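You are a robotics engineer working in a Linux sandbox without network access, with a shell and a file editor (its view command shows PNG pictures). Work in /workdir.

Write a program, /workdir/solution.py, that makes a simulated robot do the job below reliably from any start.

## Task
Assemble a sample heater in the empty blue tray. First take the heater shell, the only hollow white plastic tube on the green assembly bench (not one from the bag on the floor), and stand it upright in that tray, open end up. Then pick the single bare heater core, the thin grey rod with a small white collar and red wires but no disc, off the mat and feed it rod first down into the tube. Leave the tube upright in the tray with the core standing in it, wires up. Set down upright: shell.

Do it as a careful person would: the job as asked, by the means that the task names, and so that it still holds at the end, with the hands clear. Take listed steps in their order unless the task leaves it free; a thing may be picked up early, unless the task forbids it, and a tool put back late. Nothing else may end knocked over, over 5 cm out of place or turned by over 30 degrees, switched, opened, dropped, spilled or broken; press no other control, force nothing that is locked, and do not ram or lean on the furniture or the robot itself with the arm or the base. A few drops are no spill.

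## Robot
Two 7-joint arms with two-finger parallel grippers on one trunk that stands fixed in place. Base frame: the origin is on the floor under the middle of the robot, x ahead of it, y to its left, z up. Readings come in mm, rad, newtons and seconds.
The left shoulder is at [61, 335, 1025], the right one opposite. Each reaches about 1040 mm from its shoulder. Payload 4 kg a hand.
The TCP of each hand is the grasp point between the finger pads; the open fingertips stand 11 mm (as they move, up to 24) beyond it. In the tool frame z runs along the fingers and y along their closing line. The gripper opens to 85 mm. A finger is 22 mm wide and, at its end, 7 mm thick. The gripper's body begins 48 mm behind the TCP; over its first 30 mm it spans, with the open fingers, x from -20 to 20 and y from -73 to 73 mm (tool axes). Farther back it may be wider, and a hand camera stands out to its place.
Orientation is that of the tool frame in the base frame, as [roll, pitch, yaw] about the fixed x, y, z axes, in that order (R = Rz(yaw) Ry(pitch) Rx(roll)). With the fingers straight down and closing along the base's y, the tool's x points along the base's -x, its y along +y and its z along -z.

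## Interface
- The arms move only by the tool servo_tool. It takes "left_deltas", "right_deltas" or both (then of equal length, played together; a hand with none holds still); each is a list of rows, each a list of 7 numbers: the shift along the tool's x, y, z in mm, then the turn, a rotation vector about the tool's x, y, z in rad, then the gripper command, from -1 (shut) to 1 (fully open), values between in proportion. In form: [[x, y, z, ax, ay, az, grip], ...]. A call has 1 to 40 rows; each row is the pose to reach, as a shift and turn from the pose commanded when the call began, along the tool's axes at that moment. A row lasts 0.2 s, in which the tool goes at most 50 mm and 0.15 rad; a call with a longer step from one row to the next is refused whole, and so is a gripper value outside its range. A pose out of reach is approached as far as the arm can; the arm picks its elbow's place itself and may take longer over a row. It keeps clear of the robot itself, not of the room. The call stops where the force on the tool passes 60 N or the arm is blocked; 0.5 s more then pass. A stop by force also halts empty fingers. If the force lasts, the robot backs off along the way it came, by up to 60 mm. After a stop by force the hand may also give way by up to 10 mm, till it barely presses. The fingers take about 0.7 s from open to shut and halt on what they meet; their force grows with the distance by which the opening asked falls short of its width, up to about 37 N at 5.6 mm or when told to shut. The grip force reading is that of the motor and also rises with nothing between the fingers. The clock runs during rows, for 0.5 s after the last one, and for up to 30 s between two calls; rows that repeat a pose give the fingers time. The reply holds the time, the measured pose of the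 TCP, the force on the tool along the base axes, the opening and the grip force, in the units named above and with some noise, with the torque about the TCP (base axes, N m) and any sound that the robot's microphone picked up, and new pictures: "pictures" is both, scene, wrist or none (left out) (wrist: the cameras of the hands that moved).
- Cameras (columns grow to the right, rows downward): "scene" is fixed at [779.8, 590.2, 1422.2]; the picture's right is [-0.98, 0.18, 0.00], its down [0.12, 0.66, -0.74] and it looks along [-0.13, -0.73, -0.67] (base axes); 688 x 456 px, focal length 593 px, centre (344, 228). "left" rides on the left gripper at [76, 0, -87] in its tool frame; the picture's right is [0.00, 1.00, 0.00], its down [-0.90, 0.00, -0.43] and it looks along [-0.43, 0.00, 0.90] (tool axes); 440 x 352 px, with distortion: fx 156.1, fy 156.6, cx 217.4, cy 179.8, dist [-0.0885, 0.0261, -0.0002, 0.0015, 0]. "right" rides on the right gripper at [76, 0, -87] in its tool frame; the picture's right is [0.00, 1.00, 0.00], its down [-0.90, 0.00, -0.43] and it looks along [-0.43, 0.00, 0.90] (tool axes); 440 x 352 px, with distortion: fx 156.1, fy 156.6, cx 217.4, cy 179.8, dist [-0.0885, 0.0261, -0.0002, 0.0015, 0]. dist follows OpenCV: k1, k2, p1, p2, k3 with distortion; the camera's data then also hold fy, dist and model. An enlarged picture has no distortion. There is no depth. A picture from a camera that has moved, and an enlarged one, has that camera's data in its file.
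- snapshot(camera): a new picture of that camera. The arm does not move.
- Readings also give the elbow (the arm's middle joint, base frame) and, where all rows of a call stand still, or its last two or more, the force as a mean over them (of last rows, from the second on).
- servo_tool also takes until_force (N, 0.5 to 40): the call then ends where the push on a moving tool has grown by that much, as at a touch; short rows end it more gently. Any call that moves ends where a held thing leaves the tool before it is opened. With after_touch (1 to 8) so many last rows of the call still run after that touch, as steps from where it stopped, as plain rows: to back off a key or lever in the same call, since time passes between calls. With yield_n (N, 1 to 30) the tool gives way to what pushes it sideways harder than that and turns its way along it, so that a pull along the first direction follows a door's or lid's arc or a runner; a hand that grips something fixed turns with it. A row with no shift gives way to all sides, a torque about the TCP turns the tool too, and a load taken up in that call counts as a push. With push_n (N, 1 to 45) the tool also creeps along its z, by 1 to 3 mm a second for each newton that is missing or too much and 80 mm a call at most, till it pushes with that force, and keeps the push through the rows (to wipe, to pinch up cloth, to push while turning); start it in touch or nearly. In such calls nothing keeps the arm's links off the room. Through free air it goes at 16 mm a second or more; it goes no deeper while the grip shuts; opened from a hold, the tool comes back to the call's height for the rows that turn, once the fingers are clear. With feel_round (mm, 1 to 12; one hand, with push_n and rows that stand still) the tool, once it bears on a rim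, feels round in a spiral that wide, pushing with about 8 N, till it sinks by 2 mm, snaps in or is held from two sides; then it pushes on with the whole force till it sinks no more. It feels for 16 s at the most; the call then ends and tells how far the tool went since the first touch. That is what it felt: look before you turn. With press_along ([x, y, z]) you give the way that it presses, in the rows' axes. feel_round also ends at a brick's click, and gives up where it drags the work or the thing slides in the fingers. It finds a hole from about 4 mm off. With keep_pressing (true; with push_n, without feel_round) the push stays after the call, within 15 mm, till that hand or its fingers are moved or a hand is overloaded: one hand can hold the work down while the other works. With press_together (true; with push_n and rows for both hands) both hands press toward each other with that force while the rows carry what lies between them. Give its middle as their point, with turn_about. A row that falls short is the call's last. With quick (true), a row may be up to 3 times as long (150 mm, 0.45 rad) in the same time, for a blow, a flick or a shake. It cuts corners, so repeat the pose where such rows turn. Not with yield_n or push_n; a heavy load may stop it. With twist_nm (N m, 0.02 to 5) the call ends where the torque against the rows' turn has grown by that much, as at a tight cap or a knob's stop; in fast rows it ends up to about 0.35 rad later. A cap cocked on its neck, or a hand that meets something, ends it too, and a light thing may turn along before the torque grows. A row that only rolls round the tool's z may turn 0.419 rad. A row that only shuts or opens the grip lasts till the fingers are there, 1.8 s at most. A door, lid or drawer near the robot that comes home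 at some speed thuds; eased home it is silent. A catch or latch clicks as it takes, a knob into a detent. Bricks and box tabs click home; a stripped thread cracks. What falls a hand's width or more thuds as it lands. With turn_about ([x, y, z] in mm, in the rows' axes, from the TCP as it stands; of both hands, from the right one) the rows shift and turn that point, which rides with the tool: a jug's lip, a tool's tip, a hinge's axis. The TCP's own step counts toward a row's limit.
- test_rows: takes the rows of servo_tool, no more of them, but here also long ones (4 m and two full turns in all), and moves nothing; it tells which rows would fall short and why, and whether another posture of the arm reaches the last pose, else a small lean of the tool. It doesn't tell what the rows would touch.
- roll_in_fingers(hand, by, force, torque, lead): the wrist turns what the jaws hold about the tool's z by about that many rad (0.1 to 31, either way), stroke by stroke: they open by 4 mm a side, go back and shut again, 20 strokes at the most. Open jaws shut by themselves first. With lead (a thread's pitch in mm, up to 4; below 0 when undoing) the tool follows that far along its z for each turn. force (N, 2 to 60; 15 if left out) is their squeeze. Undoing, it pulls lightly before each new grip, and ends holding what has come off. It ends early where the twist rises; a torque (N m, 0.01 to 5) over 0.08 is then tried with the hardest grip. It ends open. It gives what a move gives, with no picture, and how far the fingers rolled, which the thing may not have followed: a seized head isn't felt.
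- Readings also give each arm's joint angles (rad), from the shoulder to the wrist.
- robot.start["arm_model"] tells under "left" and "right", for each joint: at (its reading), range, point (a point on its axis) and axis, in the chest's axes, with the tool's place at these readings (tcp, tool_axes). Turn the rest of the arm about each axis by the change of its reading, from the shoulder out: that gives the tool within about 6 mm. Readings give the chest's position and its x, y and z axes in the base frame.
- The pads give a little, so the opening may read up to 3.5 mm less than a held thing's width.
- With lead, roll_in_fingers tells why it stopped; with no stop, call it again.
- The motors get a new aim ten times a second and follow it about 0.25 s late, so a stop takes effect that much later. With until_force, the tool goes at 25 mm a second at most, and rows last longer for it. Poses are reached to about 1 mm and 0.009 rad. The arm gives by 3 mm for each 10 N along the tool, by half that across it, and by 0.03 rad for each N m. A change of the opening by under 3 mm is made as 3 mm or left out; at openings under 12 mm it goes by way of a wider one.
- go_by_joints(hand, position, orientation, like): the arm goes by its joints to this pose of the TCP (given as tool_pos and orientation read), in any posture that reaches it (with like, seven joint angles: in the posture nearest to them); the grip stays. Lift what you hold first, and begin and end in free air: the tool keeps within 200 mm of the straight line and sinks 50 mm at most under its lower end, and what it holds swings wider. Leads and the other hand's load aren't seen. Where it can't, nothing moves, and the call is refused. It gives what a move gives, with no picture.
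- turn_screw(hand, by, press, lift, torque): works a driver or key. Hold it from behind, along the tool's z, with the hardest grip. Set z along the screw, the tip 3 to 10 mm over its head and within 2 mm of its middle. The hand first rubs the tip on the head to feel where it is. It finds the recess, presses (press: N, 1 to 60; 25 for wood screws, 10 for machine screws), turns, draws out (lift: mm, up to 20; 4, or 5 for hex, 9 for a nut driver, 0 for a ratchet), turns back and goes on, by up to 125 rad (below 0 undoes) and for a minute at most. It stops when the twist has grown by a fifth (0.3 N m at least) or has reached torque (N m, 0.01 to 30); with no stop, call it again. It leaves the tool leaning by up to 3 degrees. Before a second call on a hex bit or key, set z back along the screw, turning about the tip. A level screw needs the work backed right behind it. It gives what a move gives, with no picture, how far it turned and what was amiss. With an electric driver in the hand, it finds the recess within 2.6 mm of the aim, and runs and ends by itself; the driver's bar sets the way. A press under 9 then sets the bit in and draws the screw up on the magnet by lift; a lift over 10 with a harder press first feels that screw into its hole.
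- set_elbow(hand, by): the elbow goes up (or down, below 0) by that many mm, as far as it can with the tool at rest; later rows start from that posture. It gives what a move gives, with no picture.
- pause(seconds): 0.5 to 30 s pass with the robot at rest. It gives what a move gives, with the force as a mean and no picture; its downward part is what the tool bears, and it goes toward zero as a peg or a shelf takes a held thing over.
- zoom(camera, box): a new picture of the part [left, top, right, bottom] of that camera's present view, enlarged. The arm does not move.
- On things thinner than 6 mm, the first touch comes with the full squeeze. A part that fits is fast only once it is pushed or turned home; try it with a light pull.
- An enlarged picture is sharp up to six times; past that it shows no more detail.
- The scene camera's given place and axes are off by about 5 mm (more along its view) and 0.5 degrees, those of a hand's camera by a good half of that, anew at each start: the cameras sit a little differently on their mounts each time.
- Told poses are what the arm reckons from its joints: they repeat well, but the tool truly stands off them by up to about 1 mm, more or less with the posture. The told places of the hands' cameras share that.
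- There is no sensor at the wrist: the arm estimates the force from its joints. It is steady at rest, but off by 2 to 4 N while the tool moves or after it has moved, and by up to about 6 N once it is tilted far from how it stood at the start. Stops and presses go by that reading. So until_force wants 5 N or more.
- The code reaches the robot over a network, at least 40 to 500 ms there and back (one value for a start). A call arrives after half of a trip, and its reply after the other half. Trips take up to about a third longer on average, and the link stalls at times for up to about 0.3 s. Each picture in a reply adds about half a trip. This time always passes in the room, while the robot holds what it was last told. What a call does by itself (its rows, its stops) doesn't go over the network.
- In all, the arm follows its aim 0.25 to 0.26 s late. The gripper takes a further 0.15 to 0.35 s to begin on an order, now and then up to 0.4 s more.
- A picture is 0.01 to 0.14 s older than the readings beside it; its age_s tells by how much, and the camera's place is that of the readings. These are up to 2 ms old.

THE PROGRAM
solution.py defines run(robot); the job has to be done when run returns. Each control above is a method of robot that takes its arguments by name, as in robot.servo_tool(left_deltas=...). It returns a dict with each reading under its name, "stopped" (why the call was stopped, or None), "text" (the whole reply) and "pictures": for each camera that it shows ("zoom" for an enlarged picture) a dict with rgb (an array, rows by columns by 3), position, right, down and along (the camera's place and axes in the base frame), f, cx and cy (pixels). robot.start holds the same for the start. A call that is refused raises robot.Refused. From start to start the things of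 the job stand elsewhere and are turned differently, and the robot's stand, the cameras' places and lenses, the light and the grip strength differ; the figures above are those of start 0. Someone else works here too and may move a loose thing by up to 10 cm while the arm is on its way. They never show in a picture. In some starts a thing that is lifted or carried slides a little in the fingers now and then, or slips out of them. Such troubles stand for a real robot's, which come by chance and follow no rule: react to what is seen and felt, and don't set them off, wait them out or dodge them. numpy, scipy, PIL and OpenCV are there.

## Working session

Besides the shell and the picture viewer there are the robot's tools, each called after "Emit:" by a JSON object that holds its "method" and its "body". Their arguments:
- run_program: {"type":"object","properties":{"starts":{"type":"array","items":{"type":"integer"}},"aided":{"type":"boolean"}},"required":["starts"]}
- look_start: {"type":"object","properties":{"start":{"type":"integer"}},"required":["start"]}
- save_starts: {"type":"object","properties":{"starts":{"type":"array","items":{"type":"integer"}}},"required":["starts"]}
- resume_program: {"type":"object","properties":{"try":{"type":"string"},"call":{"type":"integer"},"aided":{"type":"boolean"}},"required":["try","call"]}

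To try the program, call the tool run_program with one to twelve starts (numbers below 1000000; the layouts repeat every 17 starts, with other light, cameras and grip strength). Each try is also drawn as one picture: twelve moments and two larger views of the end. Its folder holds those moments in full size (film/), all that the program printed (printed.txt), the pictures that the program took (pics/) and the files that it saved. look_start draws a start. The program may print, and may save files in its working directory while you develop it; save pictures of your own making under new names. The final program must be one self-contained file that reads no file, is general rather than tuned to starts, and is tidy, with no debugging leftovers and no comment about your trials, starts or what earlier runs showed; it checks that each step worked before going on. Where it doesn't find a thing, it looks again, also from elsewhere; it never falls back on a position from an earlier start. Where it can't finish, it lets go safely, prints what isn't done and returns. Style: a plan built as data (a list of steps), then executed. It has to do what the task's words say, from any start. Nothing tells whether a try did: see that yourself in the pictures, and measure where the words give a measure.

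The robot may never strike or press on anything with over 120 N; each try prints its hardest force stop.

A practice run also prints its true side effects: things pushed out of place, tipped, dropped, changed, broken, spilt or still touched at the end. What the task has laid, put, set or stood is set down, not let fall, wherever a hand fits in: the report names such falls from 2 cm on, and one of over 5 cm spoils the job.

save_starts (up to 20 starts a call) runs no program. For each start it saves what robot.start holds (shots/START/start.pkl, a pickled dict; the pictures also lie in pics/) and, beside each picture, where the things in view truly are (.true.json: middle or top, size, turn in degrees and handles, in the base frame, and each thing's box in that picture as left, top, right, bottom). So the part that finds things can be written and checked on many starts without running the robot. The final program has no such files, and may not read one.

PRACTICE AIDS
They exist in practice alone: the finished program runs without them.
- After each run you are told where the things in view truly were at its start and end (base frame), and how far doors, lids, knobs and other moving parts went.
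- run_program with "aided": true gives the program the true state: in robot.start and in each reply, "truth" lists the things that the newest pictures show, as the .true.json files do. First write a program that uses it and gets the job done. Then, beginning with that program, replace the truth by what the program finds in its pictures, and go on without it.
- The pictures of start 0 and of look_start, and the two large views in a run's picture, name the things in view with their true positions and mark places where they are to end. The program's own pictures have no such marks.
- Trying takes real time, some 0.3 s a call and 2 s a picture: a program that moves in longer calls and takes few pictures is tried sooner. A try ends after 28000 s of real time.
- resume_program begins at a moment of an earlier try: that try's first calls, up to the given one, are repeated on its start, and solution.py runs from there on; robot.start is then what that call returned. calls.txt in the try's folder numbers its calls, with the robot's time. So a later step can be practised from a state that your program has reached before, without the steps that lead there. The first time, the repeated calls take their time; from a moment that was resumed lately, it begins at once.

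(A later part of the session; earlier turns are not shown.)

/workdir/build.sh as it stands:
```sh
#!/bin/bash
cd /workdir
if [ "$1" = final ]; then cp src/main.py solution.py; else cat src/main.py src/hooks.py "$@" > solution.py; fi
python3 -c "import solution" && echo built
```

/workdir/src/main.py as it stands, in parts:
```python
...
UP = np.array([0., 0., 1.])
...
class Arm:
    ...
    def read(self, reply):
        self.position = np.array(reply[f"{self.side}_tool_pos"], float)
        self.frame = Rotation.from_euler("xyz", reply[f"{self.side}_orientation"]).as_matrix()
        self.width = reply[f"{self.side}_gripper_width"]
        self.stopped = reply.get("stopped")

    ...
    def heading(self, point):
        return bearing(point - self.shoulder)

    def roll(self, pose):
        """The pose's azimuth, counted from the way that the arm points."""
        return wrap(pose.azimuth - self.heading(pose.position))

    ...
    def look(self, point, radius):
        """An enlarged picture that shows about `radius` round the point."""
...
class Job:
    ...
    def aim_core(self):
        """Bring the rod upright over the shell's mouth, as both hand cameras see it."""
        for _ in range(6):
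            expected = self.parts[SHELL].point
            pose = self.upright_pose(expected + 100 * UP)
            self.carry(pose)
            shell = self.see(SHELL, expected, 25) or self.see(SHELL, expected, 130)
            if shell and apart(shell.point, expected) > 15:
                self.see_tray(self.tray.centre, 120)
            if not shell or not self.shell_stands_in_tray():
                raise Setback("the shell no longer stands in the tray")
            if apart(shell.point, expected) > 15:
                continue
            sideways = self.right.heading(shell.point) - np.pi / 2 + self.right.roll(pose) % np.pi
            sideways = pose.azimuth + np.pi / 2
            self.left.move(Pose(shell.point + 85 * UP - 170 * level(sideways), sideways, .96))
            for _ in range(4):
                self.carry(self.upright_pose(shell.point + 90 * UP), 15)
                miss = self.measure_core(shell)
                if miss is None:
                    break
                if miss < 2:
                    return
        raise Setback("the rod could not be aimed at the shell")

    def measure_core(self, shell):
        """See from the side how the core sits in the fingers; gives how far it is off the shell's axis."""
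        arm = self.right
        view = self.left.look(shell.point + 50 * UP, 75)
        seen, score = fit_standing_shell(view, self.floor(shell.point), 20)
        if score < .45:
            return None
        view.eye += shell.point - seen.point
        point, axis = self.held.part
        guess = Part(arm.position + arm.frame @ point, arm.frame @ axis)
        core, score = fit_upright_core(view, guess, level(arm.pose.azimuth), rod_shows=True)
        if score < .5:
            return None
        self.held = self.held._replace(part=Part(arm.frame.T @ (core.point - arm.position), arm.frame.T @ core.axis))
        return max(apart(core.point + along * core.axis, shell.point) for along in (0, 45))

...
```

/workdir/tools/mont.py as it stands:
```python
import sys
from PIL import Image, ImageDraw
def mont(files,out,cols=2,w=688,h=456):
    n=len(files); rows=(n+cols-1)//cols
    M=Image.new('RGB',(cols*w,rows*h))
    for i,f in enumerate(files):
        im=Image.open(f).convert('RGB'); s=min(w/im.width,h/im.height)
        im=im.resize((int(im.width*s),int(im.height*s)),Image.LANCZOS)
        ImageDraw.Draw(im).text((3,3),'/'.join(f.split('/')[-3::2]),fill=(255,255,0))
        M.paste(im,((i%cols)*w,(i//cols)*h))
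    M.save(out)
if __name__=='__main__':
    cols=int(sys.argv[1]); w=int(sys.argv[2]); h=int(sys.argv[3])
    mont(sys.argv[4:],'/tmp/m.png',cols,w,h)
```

Emit:
{"method": "run_program", "body": {"starts": [200], "aided": true}}

```text
start 200: the program ran to its end; ended at 94 s after 55 calls; force stops 0; side effects: none; picture: runs/010_start200/film.png
truly, at the start (base frame, mm): plastic shell middle [891.0, -100.0, 775.0], turned 157.0 degrees; spare tray middle [728.0, 176.0, 768.0], turned 75.0 degrees; wired heater core middle [720.0, -88.0, 753.0], turned 0.0 degrees; first shell bore top [891.0, -100.0, 752.0], turned 157.0 degrees; crumpled empty polythene bag middle [739.0, -527.0, 768.0]
truly, at the end (base frame, mm): plastic shell middle [726.0, 176.0, 778.0], turned 180.0 degrees; spare tray middle [728.0, 176.0, 768.0], turned 75.0 degrees; wired heater core middle [721.0, 174.0, 792.0], turned 108.0 degrees; first shell bore top [726.0, 176.0, 755.0], turned 180.0 degrees; crumpled empty polythene bag middle [739.0, -527.0, 768.0]; finished heater unit middle [947.0, -284.0, 757.0], turned 0.0 degrees
Done: the shell stands in the tray with the core in it.
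```

```bash
cd /workdir; cut -c1-230 runs/010_start200/log.txt; ls runs/010_start200/pics/*.png | grep -v 000_ | xargs python3 tools/mont.py 6 330 264
```

```text
   0.0 #0 > BRING BOTH HANDS TO WHERE THEY SEE THE BENCH ()
   7.1 #1   go_by left 0 [539.9, 359.8, 1000.0] F [-0.6, 2.6, -1.1] w 85.2 q [-1.37  1.1  -1.64  1.87  0.65  0.74  0.62]  
  16.8 #2   go_by right 0 [569.9, -149.6, 950.1] F [2.2, 0.9, 0.7] w 85.2 q [ 0.79  0.35  0.45  2.09  0.18  0.05 -0.41]  
  18.2 #3   servo right 1 [570.1, -149.9, 949.9] F [2.1, -0.1, -0.5] w 50.4 q [ 0.78  0.35  0.44  2.09  0.17  0.05 -0.42]  
  18.2 #4   zoom right x3.0 {'shell': ([891.0, -100.0, 775.0], 157.0, 0), ' tray': ([728.0, 176.0, 768.0], 75.0, 0), ' core': ([720.0, -88.0, 753.0], 0.0, 89)}
  18.2 #4     fit_pads (view [ 570.1 -149.9  949.9] arr(3, 3) 50.40) -> ([0.7  1.58 2.97] 0.68) cpu 0.2
  18.2 #4 > FIND THE EMPTY BLUE TRAY ()
  18.2 #5   zoom right x1.4 {'shell': ([891.0, -100.0, 775.0], 157.0, 0), ' tray': ([728.0, 176.0, 768.0], 75.0, 0), ' core': ([720.0, -88.0, 753.0], 0.0, 89)}
  18.2 #5     free_mat (view) -> arr(284, 3) cpu 0.0
  18.2 #5     fit_box ((view) box(None 0) [820. -90. 750.] 300.00) -> (box([996.  43. 803.] 0) 1.00) cpu 0.8
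  18.2 #6   zoom left x1.3 {'shell': ([891.0, -100.0, 775.0], 157.0, 0), ' tray': ([728.0, 176.0, 768.0], 75.0, 0), ' core': ([720.0, -88.0, 753.0], 0.0, 89)}
  18.2 #7   zoom right x1.0 {'shell': ([891.0, -100.0, 775.0], 157.0, 0), ' tray': ([728.0, 176.0, 768.0], 75.0, 0), ' core': ([720.0, -88.0, 753.0], 0.0, 89)}
  18.2 #7     fit_box ((view view) box(None 0) [820. -90. 750.] 300.00) -> (box([726. 176. 786.] 165) 1.00) cpu 1.1
  18.2 #7 > FIND THE SHELL ( shell)
  18.2 #8   zoom right x1.2 {'shell': ([891.0, -100.0, 775.0], 157.0, 0), ' tray': ([728.0, 176.0, 768.0], 75.0, 0), ' core': ([720.0, -88.0, 753.0], 0.0, 89)}
  18.2 #8     fit_standing_shell (view [820. -90. 750.] 300.00) -> (P([ 889.3 -101.8  775. ] [-0. -0. -1.]) 0.86) cpu 0.6
  18.2 #9   zoom right x6.0 {'shell': ([891.0, -100.0, 775.0], 157.0, 0), ' tray': ([728.0, 176.0, 768.0], 75.0, 0), ' core': ([720.0, -88.0, 753.0], 0.0, 89)}
  18.2 #9     fit_standing_shell (view [ 889.35 -101.82  750.  ] 20) -> (P([ 889.1 -101.8  775. ] [-0. -0. -1.]) 0.93) cpu 0.0
  18.2 #9     openness (view [ 880.6  -103.45  760.25] [-0.99 -0.15 -0.  ]) -> -0.39 cpu 0.0
  18.2 #9     fit_lying_shell (view [ 889.35 -101.82  750.  ] 20) -> (P([905.3 -99.7 760.3] [-0.99 -0.15 -0.  ]) 0.66) cpu 0.1
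  18.2 #9 > PICK THE SHELL UP ( shell)
  18.2 #9 > take ( shell)
  18.2 #9     choose_grasp ( shell P([ 889.1 -101.8  775. ] [-0. -0. -1.])) -> (pose([ 881.7 -103.9  793.2] 16 52) 50 True) cpu 0.1
  25.1 #10   servo right 11 [837.3, -116.1, 852.8] F [2.1, 1.8, 1.3] w 50.4 q [ 0.3   0.95  0.07  1.42  0.3  -0.14 -0.33]  
  25.1 #11   zoom right x3.6 {'shell': ([891.0, -100.0, 775.0], 157.0, 0), ' tray': ([728.0, 176.0, 768.0], 75.0, 0), ' core': ([720.0, -88.0, 753.0], 0.0, 89)}
  25.1 #11     fit_standing_shell (view [ 889.09 -101.83  750.  ] 25) -> (P([ 890.9 -100.1  775. ] [-0. -0. -1.]) 0.88) cpu 0.1
  25.1 #11     openness (view [ 867.32 -106.97  760.25] [-0.96 -0.27 -0.  ]) -> -0.01 cpu 0.0
  25.1 #11     fit_lying_shell (view [ 889.09 -101.83  750.  ] 25) -> (P([ 891.4 -100.3  760.2] [-0.96 -0.27 -0.  ]) 0.27) cpu 0.1
  25.1 #11     choose_grasp ( shell P([ 890.9 -100.1  775. ] [-0. -0. -1.])) -> (pose([ 883.5 -102.2  793.2] 16 52) 50 True) cpu 0.1
  26.8 #12   servo right 3 [883.6, -102.2, 817.4] F [1.5, 2.3, 1.1] w 50.4 q [ 0.27  1.1   0.01  1.19  0.32 -0.05 -0.32]  
  26.8 #13   zoom right x3.5 {'shell': ([891.0, -100.0, 775.0], 157.0, 0), ' tray': ([728.0, 176.0, 768.0], 75.0, 0), ' core': ([720.0, -88.0, 753.0], 0.0, 89)}
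  26.8 #13     fit_standing_shell (view [ 890.93 -100.07  750.  ] 8) -> (P([ 890.9 -100.3  775. ] [-0. -0. -1.]) 0.83) cpu 0.0
  26.8 #13     still_there ( shell) -> True cpu 0.1
  29.1 #14   servo right 7 [883.5, -101.7, 793.8] F [2.8, 1.6, 0.8] w 50.4 q [ 0.29  1.14  0.04  1.19  0.3  -0.09 -0.33]  
  30.7 #15   servo right 1 [883.1, -101.7, 793.4] F [1.5, 2.3, 1.3] w 20.4 q [ 0.29  1.14  0.04  1.19  0.3  -0.09 -0.33]  
  32.1 #16   servo right 4 [883.4, -102.6, 853.9] F [1.8, 1.6, 0.2] w 20.4 q [ 0.25  1.04 -0.03  1.18  0.33  0.03 -0.3 ]  
  32.1 #16 > STAND THE SHELL UPRIGHT IN THE TRAY ()
  35.2 #17   servo right 12 [720.0, 171.2, 855.2] F [2.5, 1.5, 1.2] w 20.4 q [ 0.67  0.99  0.03  1.31  0.27 -0.06 -0.29]  
  35.2 #18   zoom left x1.6 {'shell': ([726.0, 176.0, 837.0], 180.0, 0), ' tray': ([728.0, 176.0, 768.0], 75.0, 0), ' core': ([720.0, -88.0, 753.0], 0.0, 89)}
  35.2 #19   zoom right x1.0 {'shell': ([726.0, 176.0, 837.0], 180.0, 0), ' tray': ([728.0, 176.0, 768.0], 75.0, 0), ' core': ([720.0, -88.0, 753.0], 0.0, 89)}
  35.2 #19     fit_box ((view view) box(None 0) [726. 176. 786.] 120) -> (box([726. 176. 786.] 165) 0.72) cpu 0.7
  35.2 #19 > set_down ( pose([719.7 171.1 796.4] 37 52))
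  37.2 #20   servo right 2 [720.0, 172.1, 819.0] F [1.9, 1.4, 1.4] w 20.4 q [ 0.66  1.05  0.03  1.31  0.27 -0.13 -0.28]  
  40.9 #21   servo right 18 [720.2, 171.4, 796.6] F [2.7, 1.5, 3.8] w 20.4 q [ 0.7   1.09  0.11  1.31  0.34 -0.17 -0.41] stopped in row 15 (right hand): the force on the tool changed by as much as was asked; the commanded pose now
  40.9 #21 > release ()
  42.4 #22   servo right 1 [719.3, 170.8, 796.5] F [2.3, 1.1, 2.0] w 34.8 q [ 0.7   1.09  0.11  1.31  0.34 -0.17 -0.41]  
  43.6 #23   servo right 1 [719.3, 170.8, 796.5] F [2.3, 1.1, 2.1] w 49.7 q [ 0.7   1.09  0.11  1.31  0.34 -0.17 -0.41]  
  45.2 #24   servo right 5 [681.8, 142.3, 852.9] F [2.2, 2.3, 1.3] w 49.7 q [ 0.72  0.91  0.12  1.52  0.33 -0.2  -0.39]  
  45.2 #25   zoom right x3.6 {'shell': ([726.0, 176.0, 778.0], 180.0, 0), ' tray': ([728.0, 176.0, 768.0], 75.0, 0), ' core': ([720.0, -88.0, 753.0], 0.0, 89)}
  45.2 #25     fit_standing_shell (view [726. 176. 753.] 25) -> (P([726.3 175.6 778. ] [-0. -0. -1.]) 0.93) cpu 0.1
  45.2 #25     openness (view [744.86 173.73 763.25] [ 0.45 -0.89 -0.  ]) -> -0.13 cpu 0.0
  45.2 #25     fit_lying_shell (view [726. 176. 753.] 25) -> (P([733.6 196.  763.3] [ 0.45 -0.89 -0.  ]) 0.26) cpu 0.1
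  45.2 #25 > FIND THE BARE CORE ( core)
  48.8 #26   servo right 13 [570.6, -151.1, 950.3] F [1.4, 1.6, 0.8] w 49.7 q [ 0.74  0.34  0.41  2.1   0.16  0.04 -0.4 ]  
  48.8 #27   zoom right x1.2 {'shell': ([726.0, 176.0, 778.0], 180.0, 0), ' tray': ([728.0, 176.0, 768.0], 75.0, 0), ' core': ([720.0, -88.0, 753.0], 0.0, 89)}
  48.8 #27     fit_lying_cores (view [820. -90. 750.] 300.00) -> ((P([718.2 -98.  753. ] [-0.  1.  0.]) 0.75) (P([ 984.  -267.1  753. ] [-0.33  0.94  0.  ]) 0.63) (P([1110.2 -272.8  753. ] [-0.35  0.94  0.  ]) 0.62) (P([1070.9 -27
  48.8 #28   zoom right x6.0 {'shell': ([726.0, 176.0, 778.0], 180.0, 0), ' tray': ([728.0, 176.0, 768.0], 75.0, 0), ' core': ([720.0, -88.0, 753.0], 0.0, 89)}
  48.8 #28     fit_lying_cores (view [718.15 -97.98 750.  ] 10) -> ((P([718.9 -97.2 753. ] [-0.  1.  0.]) 0.90) (P([719.6 -78.6 753. ] [-0.01  1.    0.  ]) 0.34) (P([ 720.4 -122.5  753. ] [ 0.1  -0.99  0.  ]) 0.27) (P([ 719.4 -110
  48.8 #28 > PICK THE CORE UP ( core)
  48.8 #28 > take ( core)
  48.8 #28     choose_grasp ( core P([718.9 -97.2 753. ] [-0.  1.  0.])) -> (pose([ 718.9 -110.8  773.1] 90 55) 26.00 True) cpu 0.1
  54.8 #29   servo right 12 [719.6, -161.4, 859.0] F [2.2, 1.1, 1.8] w 25.6 q [-0.47  1.6  -1.66  0.87  0.75  1.28  1.3 ]  
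  56.6 #30   servo right 2 [718.2, -158.5, 827.9] F [1.6, 0.7, 3.5] w 25.6 q [-0.47  1.65 -1.64  0.86  0.75  1.26  1.34]  
  56.6 #31   zoom right x3.4 {'shell': ([726.0, 176.0, 778.0], 180.0, 0), ' tray': ([728.0, 176.0, 768.0], 75.0, 0), ' core': ([720.0, -88.0, 753.0], 0.0, 89)}
  56.6 #31     fit_lying_cores (view [718.93 -97.19 750.  ] 25) -> ((P([720.  -94.5 753. ] [-0.  1.  0.]) 0.91) (P([719.7 -73.8 753. ] [-0.02  1.    0.  ]) 0.34) (P([721.2 -61.4 753. ] [0.08 1.   0.  ]) 0.29) (P([ 720.4 -109.6  75
  56.6 #31     choose_grasp ( core P([720.  -94.5 753. ] [-0.  1.  0.])) -> (pose([ 720.  -108.1  773.1] 90 55) 26.00 True) cpu 0.1
  58.4 #32   servo right 3 [719.8, -108.5, 798.3] F [1.7, 1.0, 2.3] w 25.6 q [-0.4   1.7  -1.64  0.88  0.79  1.17  1.31]  
  58.4 #33   zoom right x3.6 {'shell': ([726.0, 176.0, 778.0], 180.0, 0), ' tray': ([728.0, 176.0, 768.0], 75.0, 0), ' core': ([720.0, -88.0, 753.0], 0.0, 89)}
  58.4 #33     fit_lying_cores (view [719.96 -94.49 750.  ] 8) -> ((P([719.6 -94.7 753. ] [-0.  1.  0.]) 0.90) (P([721.5 -74.6 753. ] [0.1 1.  0. ]) 0.32) (P([701.8 -68.7 753. ] [-0.05  1.    0.  ]) 0.26) (P([696.2 -93.6 753. ] [-
  58.4 #33     still_there ( core) -> True cpu 0.3
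  61.0 #34   servo right 7 [720.8, -108.1, 772.8] F [3.2, 0.6, 2.8] w 25.6 q [-0.4   1.73 -1.62  0.86  0.8   1.16  1.34]  
  62.4 #35   servo right 1 [720.5, -107.9, 773.0] F [3.1, 1.1, 3.4] w 5.6 q [-0.4   1.73 -1.62  0.87  0.8   1.15  1.35]  
  64.2 #36   servo right 6 [719.8, -107.9, 873.8] F [2.4, 0.8, 2.4] w 5.6 q [-0.4   1.58 -1.67  0.88  0.76  1.23  1.22]  
  64.2 #36 > FEED THE CORE INTO THE SHELL ()
  64.2 #36 > aim_core ()
  69.2 #37   servo right 22 [708.7, 166.5, 891.2] F [1.7, 0.2, 0.6] w 5.6 q [ 0.32  1.27 -1.27  0.94  1.59  1.07  2.33]  
  69.2 #38   zoom right x3.2 {'shell': ([726.0, 176.0, 778.0], 180.0, 0), ' tray': ([728.0, 176.0, 768.0], 75.0, 0), ' core': ([726.0, 176.0, 872.0], 120.0, 1)}
  69.2 #38     fit_standing_shell (view [726.33 175.59 753.  ] 25) -> (P([726.3 177.6 778. ] [-0. -0. -1.]) 0.95) cpu 0.1
  69.2 #38     openness (view [719.31 173.75 763.25] [-0.88 -0.47 -0.  ]) -> -0.28 cpu 0.0
  69.2 #38     fit_lying_shell (view [726.33 175.59 753.  ] 25) -> (P([741.3 185.6 763.2] [-0.88 -0.47 -0.  ]) 0.51) cpu 0.1
  71.7 #39   servo left 7 [643.5, 325.9, 862.6] F [0.5, 3.5, -3.8] w 85.2 q [-1.08  1.49 -1.47  1.6   0.78  0.71  0.91]  
  72.5 #40   servo right 1 [708.7, 166.5, 881.6] F [1.0, -0.3, 1.4] w 5.6 q [ 0.31  1.28 -1.27  0.95  1.59  1.05  2.32]  
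  72.5 #41   zoom left x3.4 {'shell': ([726.0, 176.0, 778.0], 180.0, 0), ' tray': ([728.0, 176.0, 768.0], 75.0, 0), ' core': ([726.0, 177.0, 863.0], 120.0, 1)}
  72.5 #41     fit_standing_shell (view [726.34 177.61 753.  ] 20) -> (P([724.2 176.7 778. ] [-0. -0. -1.]) 0.75) cpu 0.1
  72.5 #41     fit_upright_core (view P([726.1 176.4 868.2] [-0.    0.01 -1.  ]) [-0.87 -0.49  0.  ]) -> (P([729.3 178.2 866.6] [ 0.01  0.01 -1.  ]) 0.80) cpu 0.4
  72.5 #41     measure_core ( P([726.3 177.6 778. ] [-0. -0. -1.])) -> 3.61 cpu 0.4
  73.9 #42   servo right 1 [705.5, 166.7, 883.1] F [2.6, 0.6, 1.1] w 5.6 q [ 0.32  1.28 -1.27  0.93  1.57  1.07  2.34]  
  73.9 #43   zoom left x3.4 {'shell': ([726.0, 176.0, 778.0], 180.0, 0), ' tray': ([728.0, 176.0, 768.0], 75.0, 0), ' core': ([723.0, 176.0, 863.0], 120.0, 1)}
  73.9 #43     fit_standing_shell (view [726.34 177.61 753.  ] 20) -> (P([724.2 176.7 778. ] [-0. -0. -1.]) 0.76) cpu 0.1
  73.9 #43     fit_upright_core (view P([725.8 178.3 867.8] [-0.  0. -1.]) [-0.87 -0.49  0.  ]) -> (P([725.6 178.2 869.1] [-0.  0. -1.]) 0.83) cpu 0.3
  73.9 #43     measure_core ( P([726.3 177.6 778. ] [-0. -0. -1.])) -> 1.15 cpu 0.4
  76.8 #44   servo right 8 [706.4, 165.6, 826.9] F [2.6, 0.1, 0.8] w 5.6 q [ 0.32  1.35 -1.23  0.98  1.65  1.01  2.26]  
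  76.8 #44 > release ()
  78.0 #45   servo right 1 [706.3, 165.8, 826.9] F [2.5, 0.0, 1.0] w 20.0 q [ 0.32  1.35 -1.23  0.97  1.65  1.01  2.26]  
  79.0 #46   servo right 1 [706.3, 165.8, 826.9] F [2.6, 0.0, 0.8] w 26.0 q [ 0.32  1.35 -1.23  0.97  1.65  1.01  2.26]  
  81.0 #47   servo right 6 [677.6, 149.5, 897.1] F [1.8, 1.9, 1.0] w 26.0 q [ 0.26  1.22 -1.28  1.09  1.58  1.08  2.23]  
  81.0 #48   zoom left x5.1 {'shell': ([726.0, 176.0, 778.0], 180.0, 0), ' tray': ([728.0, 176.0, 768.0], 75.0, 0), ' core': ([721.0, 174.0, 792.0], 108.0, 4)}
  81.0 #48     fit_upright_core (view P([726.3 177.6 800. ] [-0. -0. -1.]) [-0.87 -0.49  0.  ]) -> (P([721.  174.6 799. ] [ 0.08  0.05 -1.  ]) 0.83) cpu 0.1
  81.0 #48 > TAKE THE HANDS CLEAR AND CHECK THE HEATER ()
  84.0 #49   servo left 7 [539.1, 358.7, 999.8] F [-0.3, 2.5, -1.5] w 85.2 q [-1.37  1.09 -1.64  1.89  0.65  0.72  0.61]  
  91.3 #50   servo right 31 [570.3, -149.3, 950.9] F [1.9, 1.1, 0.3] w 26.0 q [-0.06  0.41 -0.65  2.06  1.52  0.44 -1.64]  
  91.3 #51   zoom left x1.6 {'shell': ([726.0, 176.0, 778.0], 180.0, 0), ' tray': ([728.0, 176.0, 768.0], 75.0, 0), ' core': ([721.0, 174.0, 792.0], 108.0, 4)}
  91.3 #52   zoom right x1.3 {'shell': ([726.0, 176.0, 778.0], 180.0, 0), ' tray': ([728.0, 176.0, 768.0], 75.0, 0), ' core': ([721.0, 174.0, 792.0], 108.0, 4)}
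  91.3 #52     fit_box ((view view) box(None 0) [726.   176.02 786.  ] 120) -> (box([726. 176. 786.] 166) 0.95) cpu 0.8
  91.3 #53   zoom right x2.2 {'shell': ([726.0, 176.0, 778.0], 180.0, 0), ' tray': ([728.0, 176.0, 768.0], 75.0, 0), ' core': ([721.0, 174.0, 792.0], 108.0, 4)}
  91.3 #53     fit_standing_shell (view [726.   176.02 753.  ] 130) -> (P([725.6 174.3 778. ] [-0. -0. -1.]) 0.80) cpu 0.3
  91.3 #54   zoom right x6.0 {'shell': ([726.0, 176.0, 778.0], 180.0, 0), ' tray': ([728.0, 176.0, 768.0], 75.0, 0), ' core': ([721.0, 174.0, 792.0], 108.0, 4)}
  91.3 #54     fit_standing_shell (view [725.58 174.26 753.  ] 20) -> (P([725.8 174.3 778. ] [-0. -0. -1.]) 0.85) cpu 0.0
  91.3 #54     openness (view [721.47 165.44 763.25] [-0.44 -0.9  -0.  ]) -> -0.31 cpu 0.0
  91.3 #54     fit_lying_shell (view [725.58 174.26 753.  ] 20) -> (P([732.4 187.9 763.2] [-0.44 -0.9  -0.  ]) 0.53) cpu 0.1
  91.3 #55   zoom right x6.0 {'shell': ([726.0, 176.0, 778.0], 180.0, 0), ' tray': ([728.0, 176.0, 768.0], 75.0, 0), ' core': ([721.0, 174.0, 792.0], 108.0, 4)}
  91.3 #55     fit_upright_core (view P([725.8 174.3 800. ] [-0. -0. -1.]) [ 0.9  -0.43  0.  ]) -> (P([723.  175.6 796.4] [ 0.06 -0.03 -1.  ]) 0.89) cpu 0.1
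```

View /tmp/m.png

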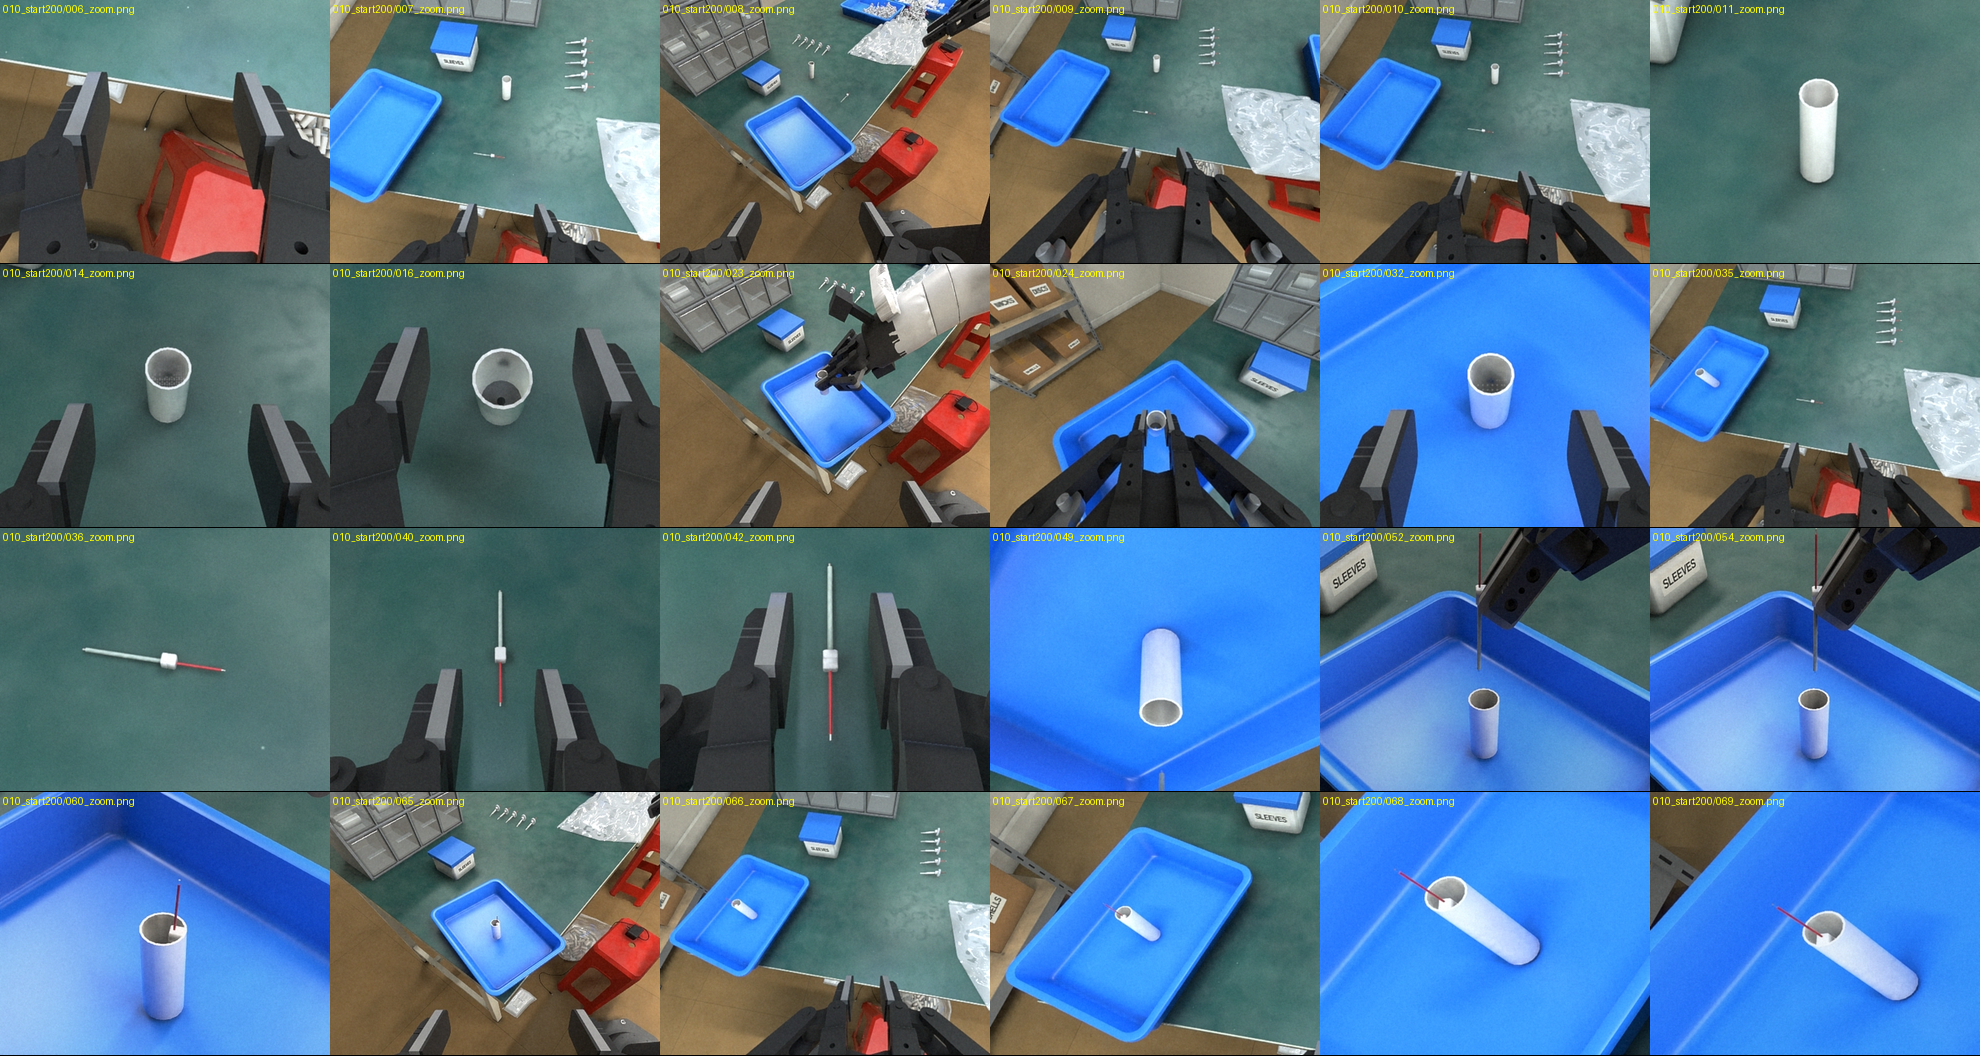

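```bash
cd /workdir; python3 - <<'E'
s=open('src/main.py').read()
s=s.replace("""            sideways = self.right.heading(shell.point) - np.pi / 2 + self.right.roll(pose) % np.pi
""","")
s=s.replace("self.left.look(shell.point + 50 * UP, 75)","self.left.look(shell.point + 62 * UP, 82)")
open('src/main.py','w').write(s)
E
./build.sh
```

```text
built
```

Emit:
{"method": "run_program", "body": {"starts": [201,202,203,204,205,206,207,208,209,210,211,212]}}

```text
start 201: the program ran to its end; ended at 89 s after 55 calls; force stops 0; side effects: none; picture: runs/011_start201/film.png
truly, at the start (base frame, mm): plastic shell middle [882.0, -134.0, 775.0], turned 12.0 degrees; spare tray middle [712.0, 68.0, 768.0], turned -173.0 degrees; wired heater core middle [670.0, -138.0, 753.0], turned 0.0 degrees; first shell bore top [882.0, -134.0, 752.0], turned 12.0 degrees
truly, at the end (base frame, mm): plastic shell middle [710.0, 67.0, 778.0], turned 30.0 degrees; spare tray middle [712.0, 68.0, 768.0], turned -173.0 degrees; wired heater core middle [705.0, 68.0, 792.0], turned 156.0 degrees; first shell bore top [710.0, 67.0, 755.0], turned 30.0 degrees; finished heater unit middle [897.0, -334.0, 757.0], turned 0.0 degrees; sleeve tub lid middle [950.0, -1.0, 798.0], turned -90.0 degrees; sleeve tub middle [950.0, -1.0, 775.0], turned -90.0 degrees
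truly, parts that move: bottom right small parts cabinet drawer slides from 0 (shut) to 125 (open) mm: 0 at the start, 0 to 0 on the way, 0 at the end; top third small parts cabinet drawer slides from 0 (shut) to 125 (open) mm: 0 at the start, 0 to 0 on the way, 0 at the end; middle second small parts cabinet drawer slides from 0 (shut) to 125 (open) mm: 0 at the start, 0 to 0 on the way, 0 at the end; bottom second small parts cabinet drawer slides from 0 (shut) to 125 (open) mm: 0 at the start, 0 to 0 on the way, 0 at the end; bottom left small parts cabinet drawer slides from 0 (shut) to 125 (open) mm: 0 at the start, 0 to 0 on the way, 0 at the end; middle left small parts cabinet drawer slides from 0 (shut) to 125 (open) mm: 0 at the start, 0 to 0 on the way, 0 at the end; top left small parts cabinet drawer slides from 0 (shut) to 125 (open) mm: 0 at the start, 0 to 0 on the way, 0 at the end
Done: the shell stands in the tray with the core in it.

start 202: the program ran to its end; ended at 157 s after 102 calls; force stops 0; side effects: none; picture: runs/011_start202/film.png
truly, at the start (base frame, mm): plastic shell middle [909.0, -126.0, 775.0], turned -146.0 degrees; spare tray middle [670.0, 87.0, 768.0], turned -89.0 degrees; wired heater core middle [670.0, -138.0, 753.0], turned 0.0 degrees; first shell bore top [909.0, -126.0, 752.0], turned -146.0 degrees; crumpled empty polythene bag middle [688.0, -577.0, 768.0]; finished heater unit middle [897.0, -334.0, 757.0], turned 0.0 degrees
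truly, at the end (base frame, mm): plastic shell middle [668.0, 84.0, 778.0], turned -125.0 degrees; spare tray middle [670.0, 87.0, 768.0], turned -89.0 degrees; wired heater core middle [664.0, 82.0, 792.0], turned 108.0 degrees; first shell bore top [668.0, 84.0, 755.0], turned -125.0 degrees; finished heater unit middle [897.0, -334.0, 757.0], turned 0.0 degrees; sleeve tub lid middle [950.0, -1.0, 798.0], turned -90.0 degrees; sleeve tub middle [950.0, -1.0, 775.0], turned -90.0 degrees
truly, parts that move: bottom right small parts cabinet drawer slides from 0 (shut) to 125 (open) mm: 0 at the start, 0 to 0 on the way, 0 at the end; bottom third small parts cabinet drawer slides from 0 (shut) to 125 (open) mm: 0 at the start, 0 to 0 on the way, 0 at the end; middle second small parts cabinet drawer slides from 0 (shut) to 125 (open) mm: 0 at the start, 0 to 0 on the way, 0 at the end; bottom second small parts cabinet drawer slides from 0 (shut) to 125 (open) mm: 0 at the start, 0 to 0 on the way, 0 at the end
Could not bring both hands to where they see the bench: the right arm fell short.
Could not pick the core up: the hand could not line up with the core.
Done: the shell stands in the tray with the core in it.

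start 203: the program ran to its end; ended at 103 s after 55 calls; force stops 0; side effects: none; picture: runs/011_start203/film.png
truly, at the start (base frame, mm): plastic shell middle [775.0, -101.0, 775.0], turned -63.0 degrees; spare tray middle [710.0, 130.0, 768.0], turned -90.0 degrees; wired heater core middle [670.0, -138.0, 753.0], turned 0.0 degrees; first shell bore top [775.0, -101.0, 752.0], turned -63.0 degrees; crumpled empty polythene bag middle [688.0, -577.0, 768.0]
truly, at the end (base frame, mm): plastic shell middle [706.0, 124.0, 778.0], turned -42.0 degrees; spare tray middle [710.0, 130.0, 768.0], turned -90.0 degrees; wired heater core middle [702.0, 121.0, 792.0], turned 126.0 degrees; first shell bore top [706.0, 124.0, 755.0], turned -42.0 degrees; finished heater unit middle [897.0, -334.0, 757.0], turned 0.0 degrees; sleeve tub lid middle [950.0, -1.0, 798.0], turned -90.0 degrees; sleeve tub middle [950.0, -1.0, 775.0], turned -90.0 degrees
truly, parts that move: bottom third small parts cabinet drawer slides from 0 (shut) to 125 (open) mm: 0 at the start, 0 to 0 on the way, 0 at the end; middle right small parts cabinet drawer slides from 0 (shut) to 125 (open) mm: 0 at the start, 0 to 0 on the way, 0 at the end; top right small parts cabinet drawer slides from 0 (shut) to 125 (open) mm: 0 at the start, 0 to 0 on the way, 0 at the end
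Done: the shell stands in the tray with the core in it.

start 204: the program ran to its end; ended at 96 s after 55 calls; force stops 0; side effects: none; picture: runs/011_start204/film.png
truly, at the start (base frame, mm): plastic shell middle [934.0, -101.0, 775.0], turned 174.0 degrees; spare tray middle [760.0, 130.0, 768.0], turned -90.0 degrees; wired heater core middle [720.0, -138.0, 753.0], turned 0.0 degrees; first shell bore top [934.0, -101.0, 752.0], turned 174.0 degrees; crumpled empty polythene bag middle [739.0, -577.0, 768.0]
truly, at the end (base frame, mm): plastic shell middle [759.0, 127.0, 778.0], turned -167.0 degrees; spare tray middle [760.0, 130.0, 768.0], turned -90.0 degrees; wired heater core middle [756.0, 124.0, 792.0], turned 133.0 degrees; first shell bore top [759.0, 127.0, 755.0], turned -167.0 degrees
truly, parts that move: middle right small parts cabinet drawer slides from 0 (shut) to 125 (open) mm: 0 at the start, 0 to 0 on the way, 0 at the end; middle second small parts cabinet drawer slides from 0 (shut) to 125 (open) mm: 0 at the start, 0 to 0 on the way, 0 at the end; middle left small parts cabinet drawer slides from 0 (shut) to 125 (open) mm: 0 at the start, 0 to 0 on the way, 0 at the end; bottom left small parts cabinet drawer slides from 0 (shut) to 125 (open) mm: 0 at the start, 0 to 0 on the way, 0 at the end
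Done: the shell stands in the tray with the core in it.

start 205: the program ran to its end; ended at 109 s after 55 calls; force stops 0; side effects: none; picture: runs/011_start205/film.png
truly, at the start (base frame, mm): plastic shell middle [883.0, 35.0, 775.0], turned -52.0 degrees; spare tray middle [715.0, 179.0, 768.0], turned -91.0 degrees; wired heater core middle [720.0, -88.0, 753.0], turned 0.0 degrees; first shell bore top [883.0, 35.0, 752.0], turned -52.0 degrees
truly, at the end (base frame, mm): plastic shell middle [714.0, 176.0, 778.0], turned -25.0 degrees; spare tray middle [715.0, 179.0, 768.0], turned -91.0 degrees; wired heater core middle [711.0, 172.0, 792.0], turned 66.0 degrees; first shell bore top [714.0, 176.0, 755.0], turned -25.0 degrees; crumpled empty polythene bag middle [739.0, -527.0, 768.0]; finished heater unit middle [947.0, -284.0, 757.0], turned 0.0 degrees
truly, parts that move: bottom third small parts cabinet drawer slides from 0 (shut) to 125 (open) mm: 0 at the start, 0 to 0 on the way, 0 at the end; middle right small parts cabinet drawer slides from 0 (shut) to 125 (open) mm: 0 at the start, 0 to 0 on the way, 0 at the end; middle left small parts cabinet drawer slides from 0 (shut) to 125 (open) mm: 0 at the start, 0 to 0 on the way, 0 at the end; top right small parts cabinet drawer slides from 0 (shut) to 125 (open) mm: 0 at the start, 0 to 0 on the way, 0 at the end; bottom left small parts cabinet drawer slides from 0 (shut) to 125 (open) mm: 0 at the start, 0 to 0 on the way, 0 at the end
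Done: the shell stands in the tray with the core in it.

start 206: the program ran to its end; ended at 86 s after 55 calls; force stops 0; side effects: none; picture: runs/011_start206/film.png
truly, at the start (base frame, mm): plastic shell middle [788.0, -67.0, 775.0], turned -92.0 degrees; spare tray middle [683.0, 96.0, 768.0], turned 88.0 degrees; wired heater core middle [670.0, -138.0, 753.0], turned 0.0 degrees; first shell bore top [788.0, -67.0, 752.0], turned -92.0 degrees
truly, at the end (base frame, mm): plastic shell middle [682.0, 98.0, 778.0], turned -75.0 degrees; spare tray middle [683.0, 96.0, 768.0], turned 88.0 degrees; wired heater core middle [679.0, 93.0, 792.0], turned 141.0 degrees; first shell bore top [682.0, 98.0, 755.0], turned -75.0 degrees; finished heater unit middle [897.0, -334.0, 757.0], turned 0.0 degrees; sleeve tub lid middle [950.0, -1.0, 798.0], turned -90.0 degrees; sleeve tub middle [950.0, -1.0, 775.0], turned -90.0 degrees
Done: the shell stands in the tray with the core in it.

start 207: the program ran to its end; ended at 103 s after 58 calls; force stops 0; side effects: none; picture: runs/011_start207/film.png
truly, at the start (base frame, mm): plastic shell middle [925.0, -128.0, 775.0], turned 159.0 degrees; spare tray middle [716.0, 95.0, 768.0], turned -12.0 degrees; wired heater core middle [720.0, -138.0, 753.0], turned 0.0 degrees; first shell bore top [925.0, -128.0, 752.0], turned 159.0 degrees
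truly, at the end (base frame, mm): plastic shell middle [715.0, 90.0, 778.0], turned 178.0 degrees; spare tray middle [716.0, 95.0, 768.0], turned -12.0 degrees; wired heater core middle [719.0, 89.0, 792.0], turned 83.0 degrees; first shell bore top [715.0, 90.0, 755.0], turned 178.0 degrees
truly, parts that move: bottom right small parts cabinet drawer slides from 0 (shut) to 125 (open) mm: 0 at the start, 0 to 0 on the way, 0 at the end; middle second small parts cabinet drawer slides from 0 (shut) to 125 (open) mm: 0 at the start, 0 to 0 on the way, 0 at the end; bottom left small parts cabinet drawer slides from 0 (shut) to 125 (open) mm: 0 at the start, 0 to 0 on the way, 0 at the end; middle left small parts cabinet drawer slides from 0 (shut) to 125 (open) mm: 0 at the start, 0 to 0 on the way, 0 at the end
Done: the shell stands in the tray with the core in it.

start 208: the program ran to its end; ended at 98 s after 55 calls; force stops 0; side effects: none; picture: runs/011_start208/film.png
truly, at the start (base frame, mm): plastic shell middle [915.0, -214.0, 775.0], turned 90.0 degrees; spare tray middle [685.0, 82.0, 768.0], turned 170.0 degrees; wired heater core middle [670.0, -188.0, 753.0], turned 0.0 degrees; first shell bore top [915.0, -214.0, 752.0], turned 90.0 degrees; crumpled empty polythene bag middle [689.0, -627.0, 768.0]
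truly, at the end (base frame, mm): plastic shell middle [685.0, 80.0, 778.0], turned 110.0 degrees; spare tray middle [685.0, 82.0, 768.0], turned 170.0 degrees; wired heater core middle [689.0, 81.0, 792.0], turned 110.0 degrees; first shell bore top [685.0, 80.0, 755.0], turned 110.0 degrees; sleeve tub lid middle [950.0, -51.0, 798.0], turned -89.0 degrees; sleeve tub middle [950.0, -51.0, 775.0], turned -89.0 degrees; finished heater unit middle [897.0, -383.0, 757.0], turned 0.0 degrees
truly, parts that move: middle right small parts cabinet drawer slides from 0 (shut) to 125 (open) mm: 0 at the start, 0 to 0 on the way, 0 at the end; bottom right small parts cabinet drawer slides from 0 (shut) to 125 (open) mm: 0 at the start, 0 to 0 on the way, 0 at the end; bottom third small parts cabinet drawer slides from 0 (shut) to 125 (open) mm: 0 at the start, 0 to 0 on the way, 0 at the end
Done: the shell stands in the tray with the core in it.

start 209: the program ran to its end; ended at 106 s after 55 calls; force stops 0; side effects: none; picture: runs/011_start209/film.png
truly, at the start (base frame, mm): plastic shell middle [831.0, -63.0, 775.0], turned 30.0 degrees; spare tray middle [717.0, 113.0, 768.0], turned -81.0 degrees; wired heater core middle [720.0, -138.0, 753.0], turned 0.0 degrees; first shell bore top [831.0, -63.0, 752.0], turned 30.0 degrees
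truly, at the end (base frame, mm): plastic shell middle [714.0, 111.0, 778.0], turned 39.0 degrees; spare tray middle [717.0, 113.0, 768.0], turned -81.0 degrees; wired heater core middle [709.0, 110.0, 792.0], turned 111.0 degrees; first shell bore top [714.0, 111.0, 755.0], turned 39.0 degrees
Done: the shell stands in the tray with the core in it.

start 210: the program ran to its end; ended at 108 s after 55 calls; force stops 0; side effects: none; picture: runs/011_start210/film.png
truly, at the start (base frame, mm): plastic shell middle [864.0, -84.0, 775.0], turned 156.0 degrees; spare tray middle [732.0, 168.0, 768.0], turned -99.0 degrees; wired heater core middle [720.0, -88.0, 753.0], turned 0.0 degrees; first shell bore top [864.0, -84.0, 752.0], turned 156.0 degrees
truly, at the end (base frame, mm): plastic shell middle [730.0, 170.0, 778.0], turned 176.0 degrees; spare tray middle [732.0, 168.0, 768.0], turned -100.0 degrees; wired heater core middle [725.0, 171.0, 792.0], turned 159.0 degrees; first shell bore top [730.0, 170.0, 755.0], turned 176.0 degrees; crumpled empty polythene bag middle [739.0, -527.0, 768.0]; finished heater unit middle [947.0, -283.0, 757.0], turned 0.0 degrees
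truly, parts that move: bottom right small parts cabinet drawer slides from 0 (shut) to 125 (open) mm: 0 at the start, 0 to 0 on the way, 0 at the end; bottom second small parts cabinet drawer slides from 0 (shut) to 125 (open) mm: 0 at the start, 0 to 0 on the way, 0 at the end
Done: the shell stands in the tray with the core in it.

start 211: the program ran to its end; ended at 115 s after 81 calls; force stops 0; side effects: none; picture: runs/011_start211/film.png
truly, at the start (base frame, mm): plastic shell middle [877.0, -239.0, 775.0], turned 19.0 degrees; spare tray middle [757.0, 6.0, 768.0], turned 91.0 degrees; wired heater core middle [720.0, -188.0, 753.0], turned 0.0 degrees; first shell bore top [877.0, -239.0, 752.0], turned 19.0 degrees
truly, at the end (base frame, mm): plastic shell middle [752.0, 3.0, 778.0], turned 39.0 degrees; spare tray middle [757.0, 6.0, 768.0], turned 91.0 degrees; wired heater core middle [752.0, -1.0, 792.0], turned 92.0 degrees; first shell bore top [752.0, 3.0, 755.0], turned 39.0 degrees
truly, parts that move: middle right small parts cabinet drawer slides from 0 (shut) to 125 (open) mm: 0 at the start, 0 to 0 on the way, 0 at the end; bottom third small parts cabinet drawer slides from 0 (shut) to 125 (open) mm: 0 at the start, 0 to 0 on the way, 0 at the end; bottom second small parts cabinet drawer slides from 0 (shut) to 125 (open) mm: 0 at the start, 0 to 0 on the way, 0 at the end
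Could not pick the core up: the hand can't get at the core.
Done: the shell stands in the tray with the core in it.

start 212: the program ran to its end; ended at 121 s after 76 calls; force stops 0; side effects: none; picture: runs/011_start212/film.png
truly, at the start (base frame, mm): plastic shell middle [915.0, -195.0, 775.0], turned 126.0 degrees; spare tray middle [729.0, 84.0, 768.0], turned 67.0 degrees; wired heater core middle [720.0, -188.0, 753.0], turned 0.0 degrees; first shell bore top [915.0, -195.0, 752.0], turned 126.0 degrees
truly, at the end (base frame, mm): plastic shell middle [726.0, 87.0, 778.0], turned 147.0 degrees; spare tray middle [729.0, 84.0, 768.0], turned 67.0 degrees; wired heater core middle [721.0, 85.0, 792.0], turned 111.0 degrees; first shell bore top [726.0, 87.0, 755.0], turned 147.0 degrees
truly, parts that move: middle right small parts cabinet drawer slides from 0 (shut) to 125 (open) mm: 0 at the start, 0 to 0 on the way, 0 at the end; bottom right small parts cabinet drawer slides from 0 (shut) to 125 (open) mm: 0 at the start, 0 to 0 on the way, 0 at the end; bottom left small parts cabinet drawer slides from 0 (shut) to 125 (open) mm: 0 at the start, 0 to 0 on the way, 0 at the end; middle left small parts cabinet drawer slides from 0 (shut) to 125 (open) mm: 0 at the start, 0 to 0 on the way, 0 at the end
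Done: the shell stands in the tray with the core in it.
```

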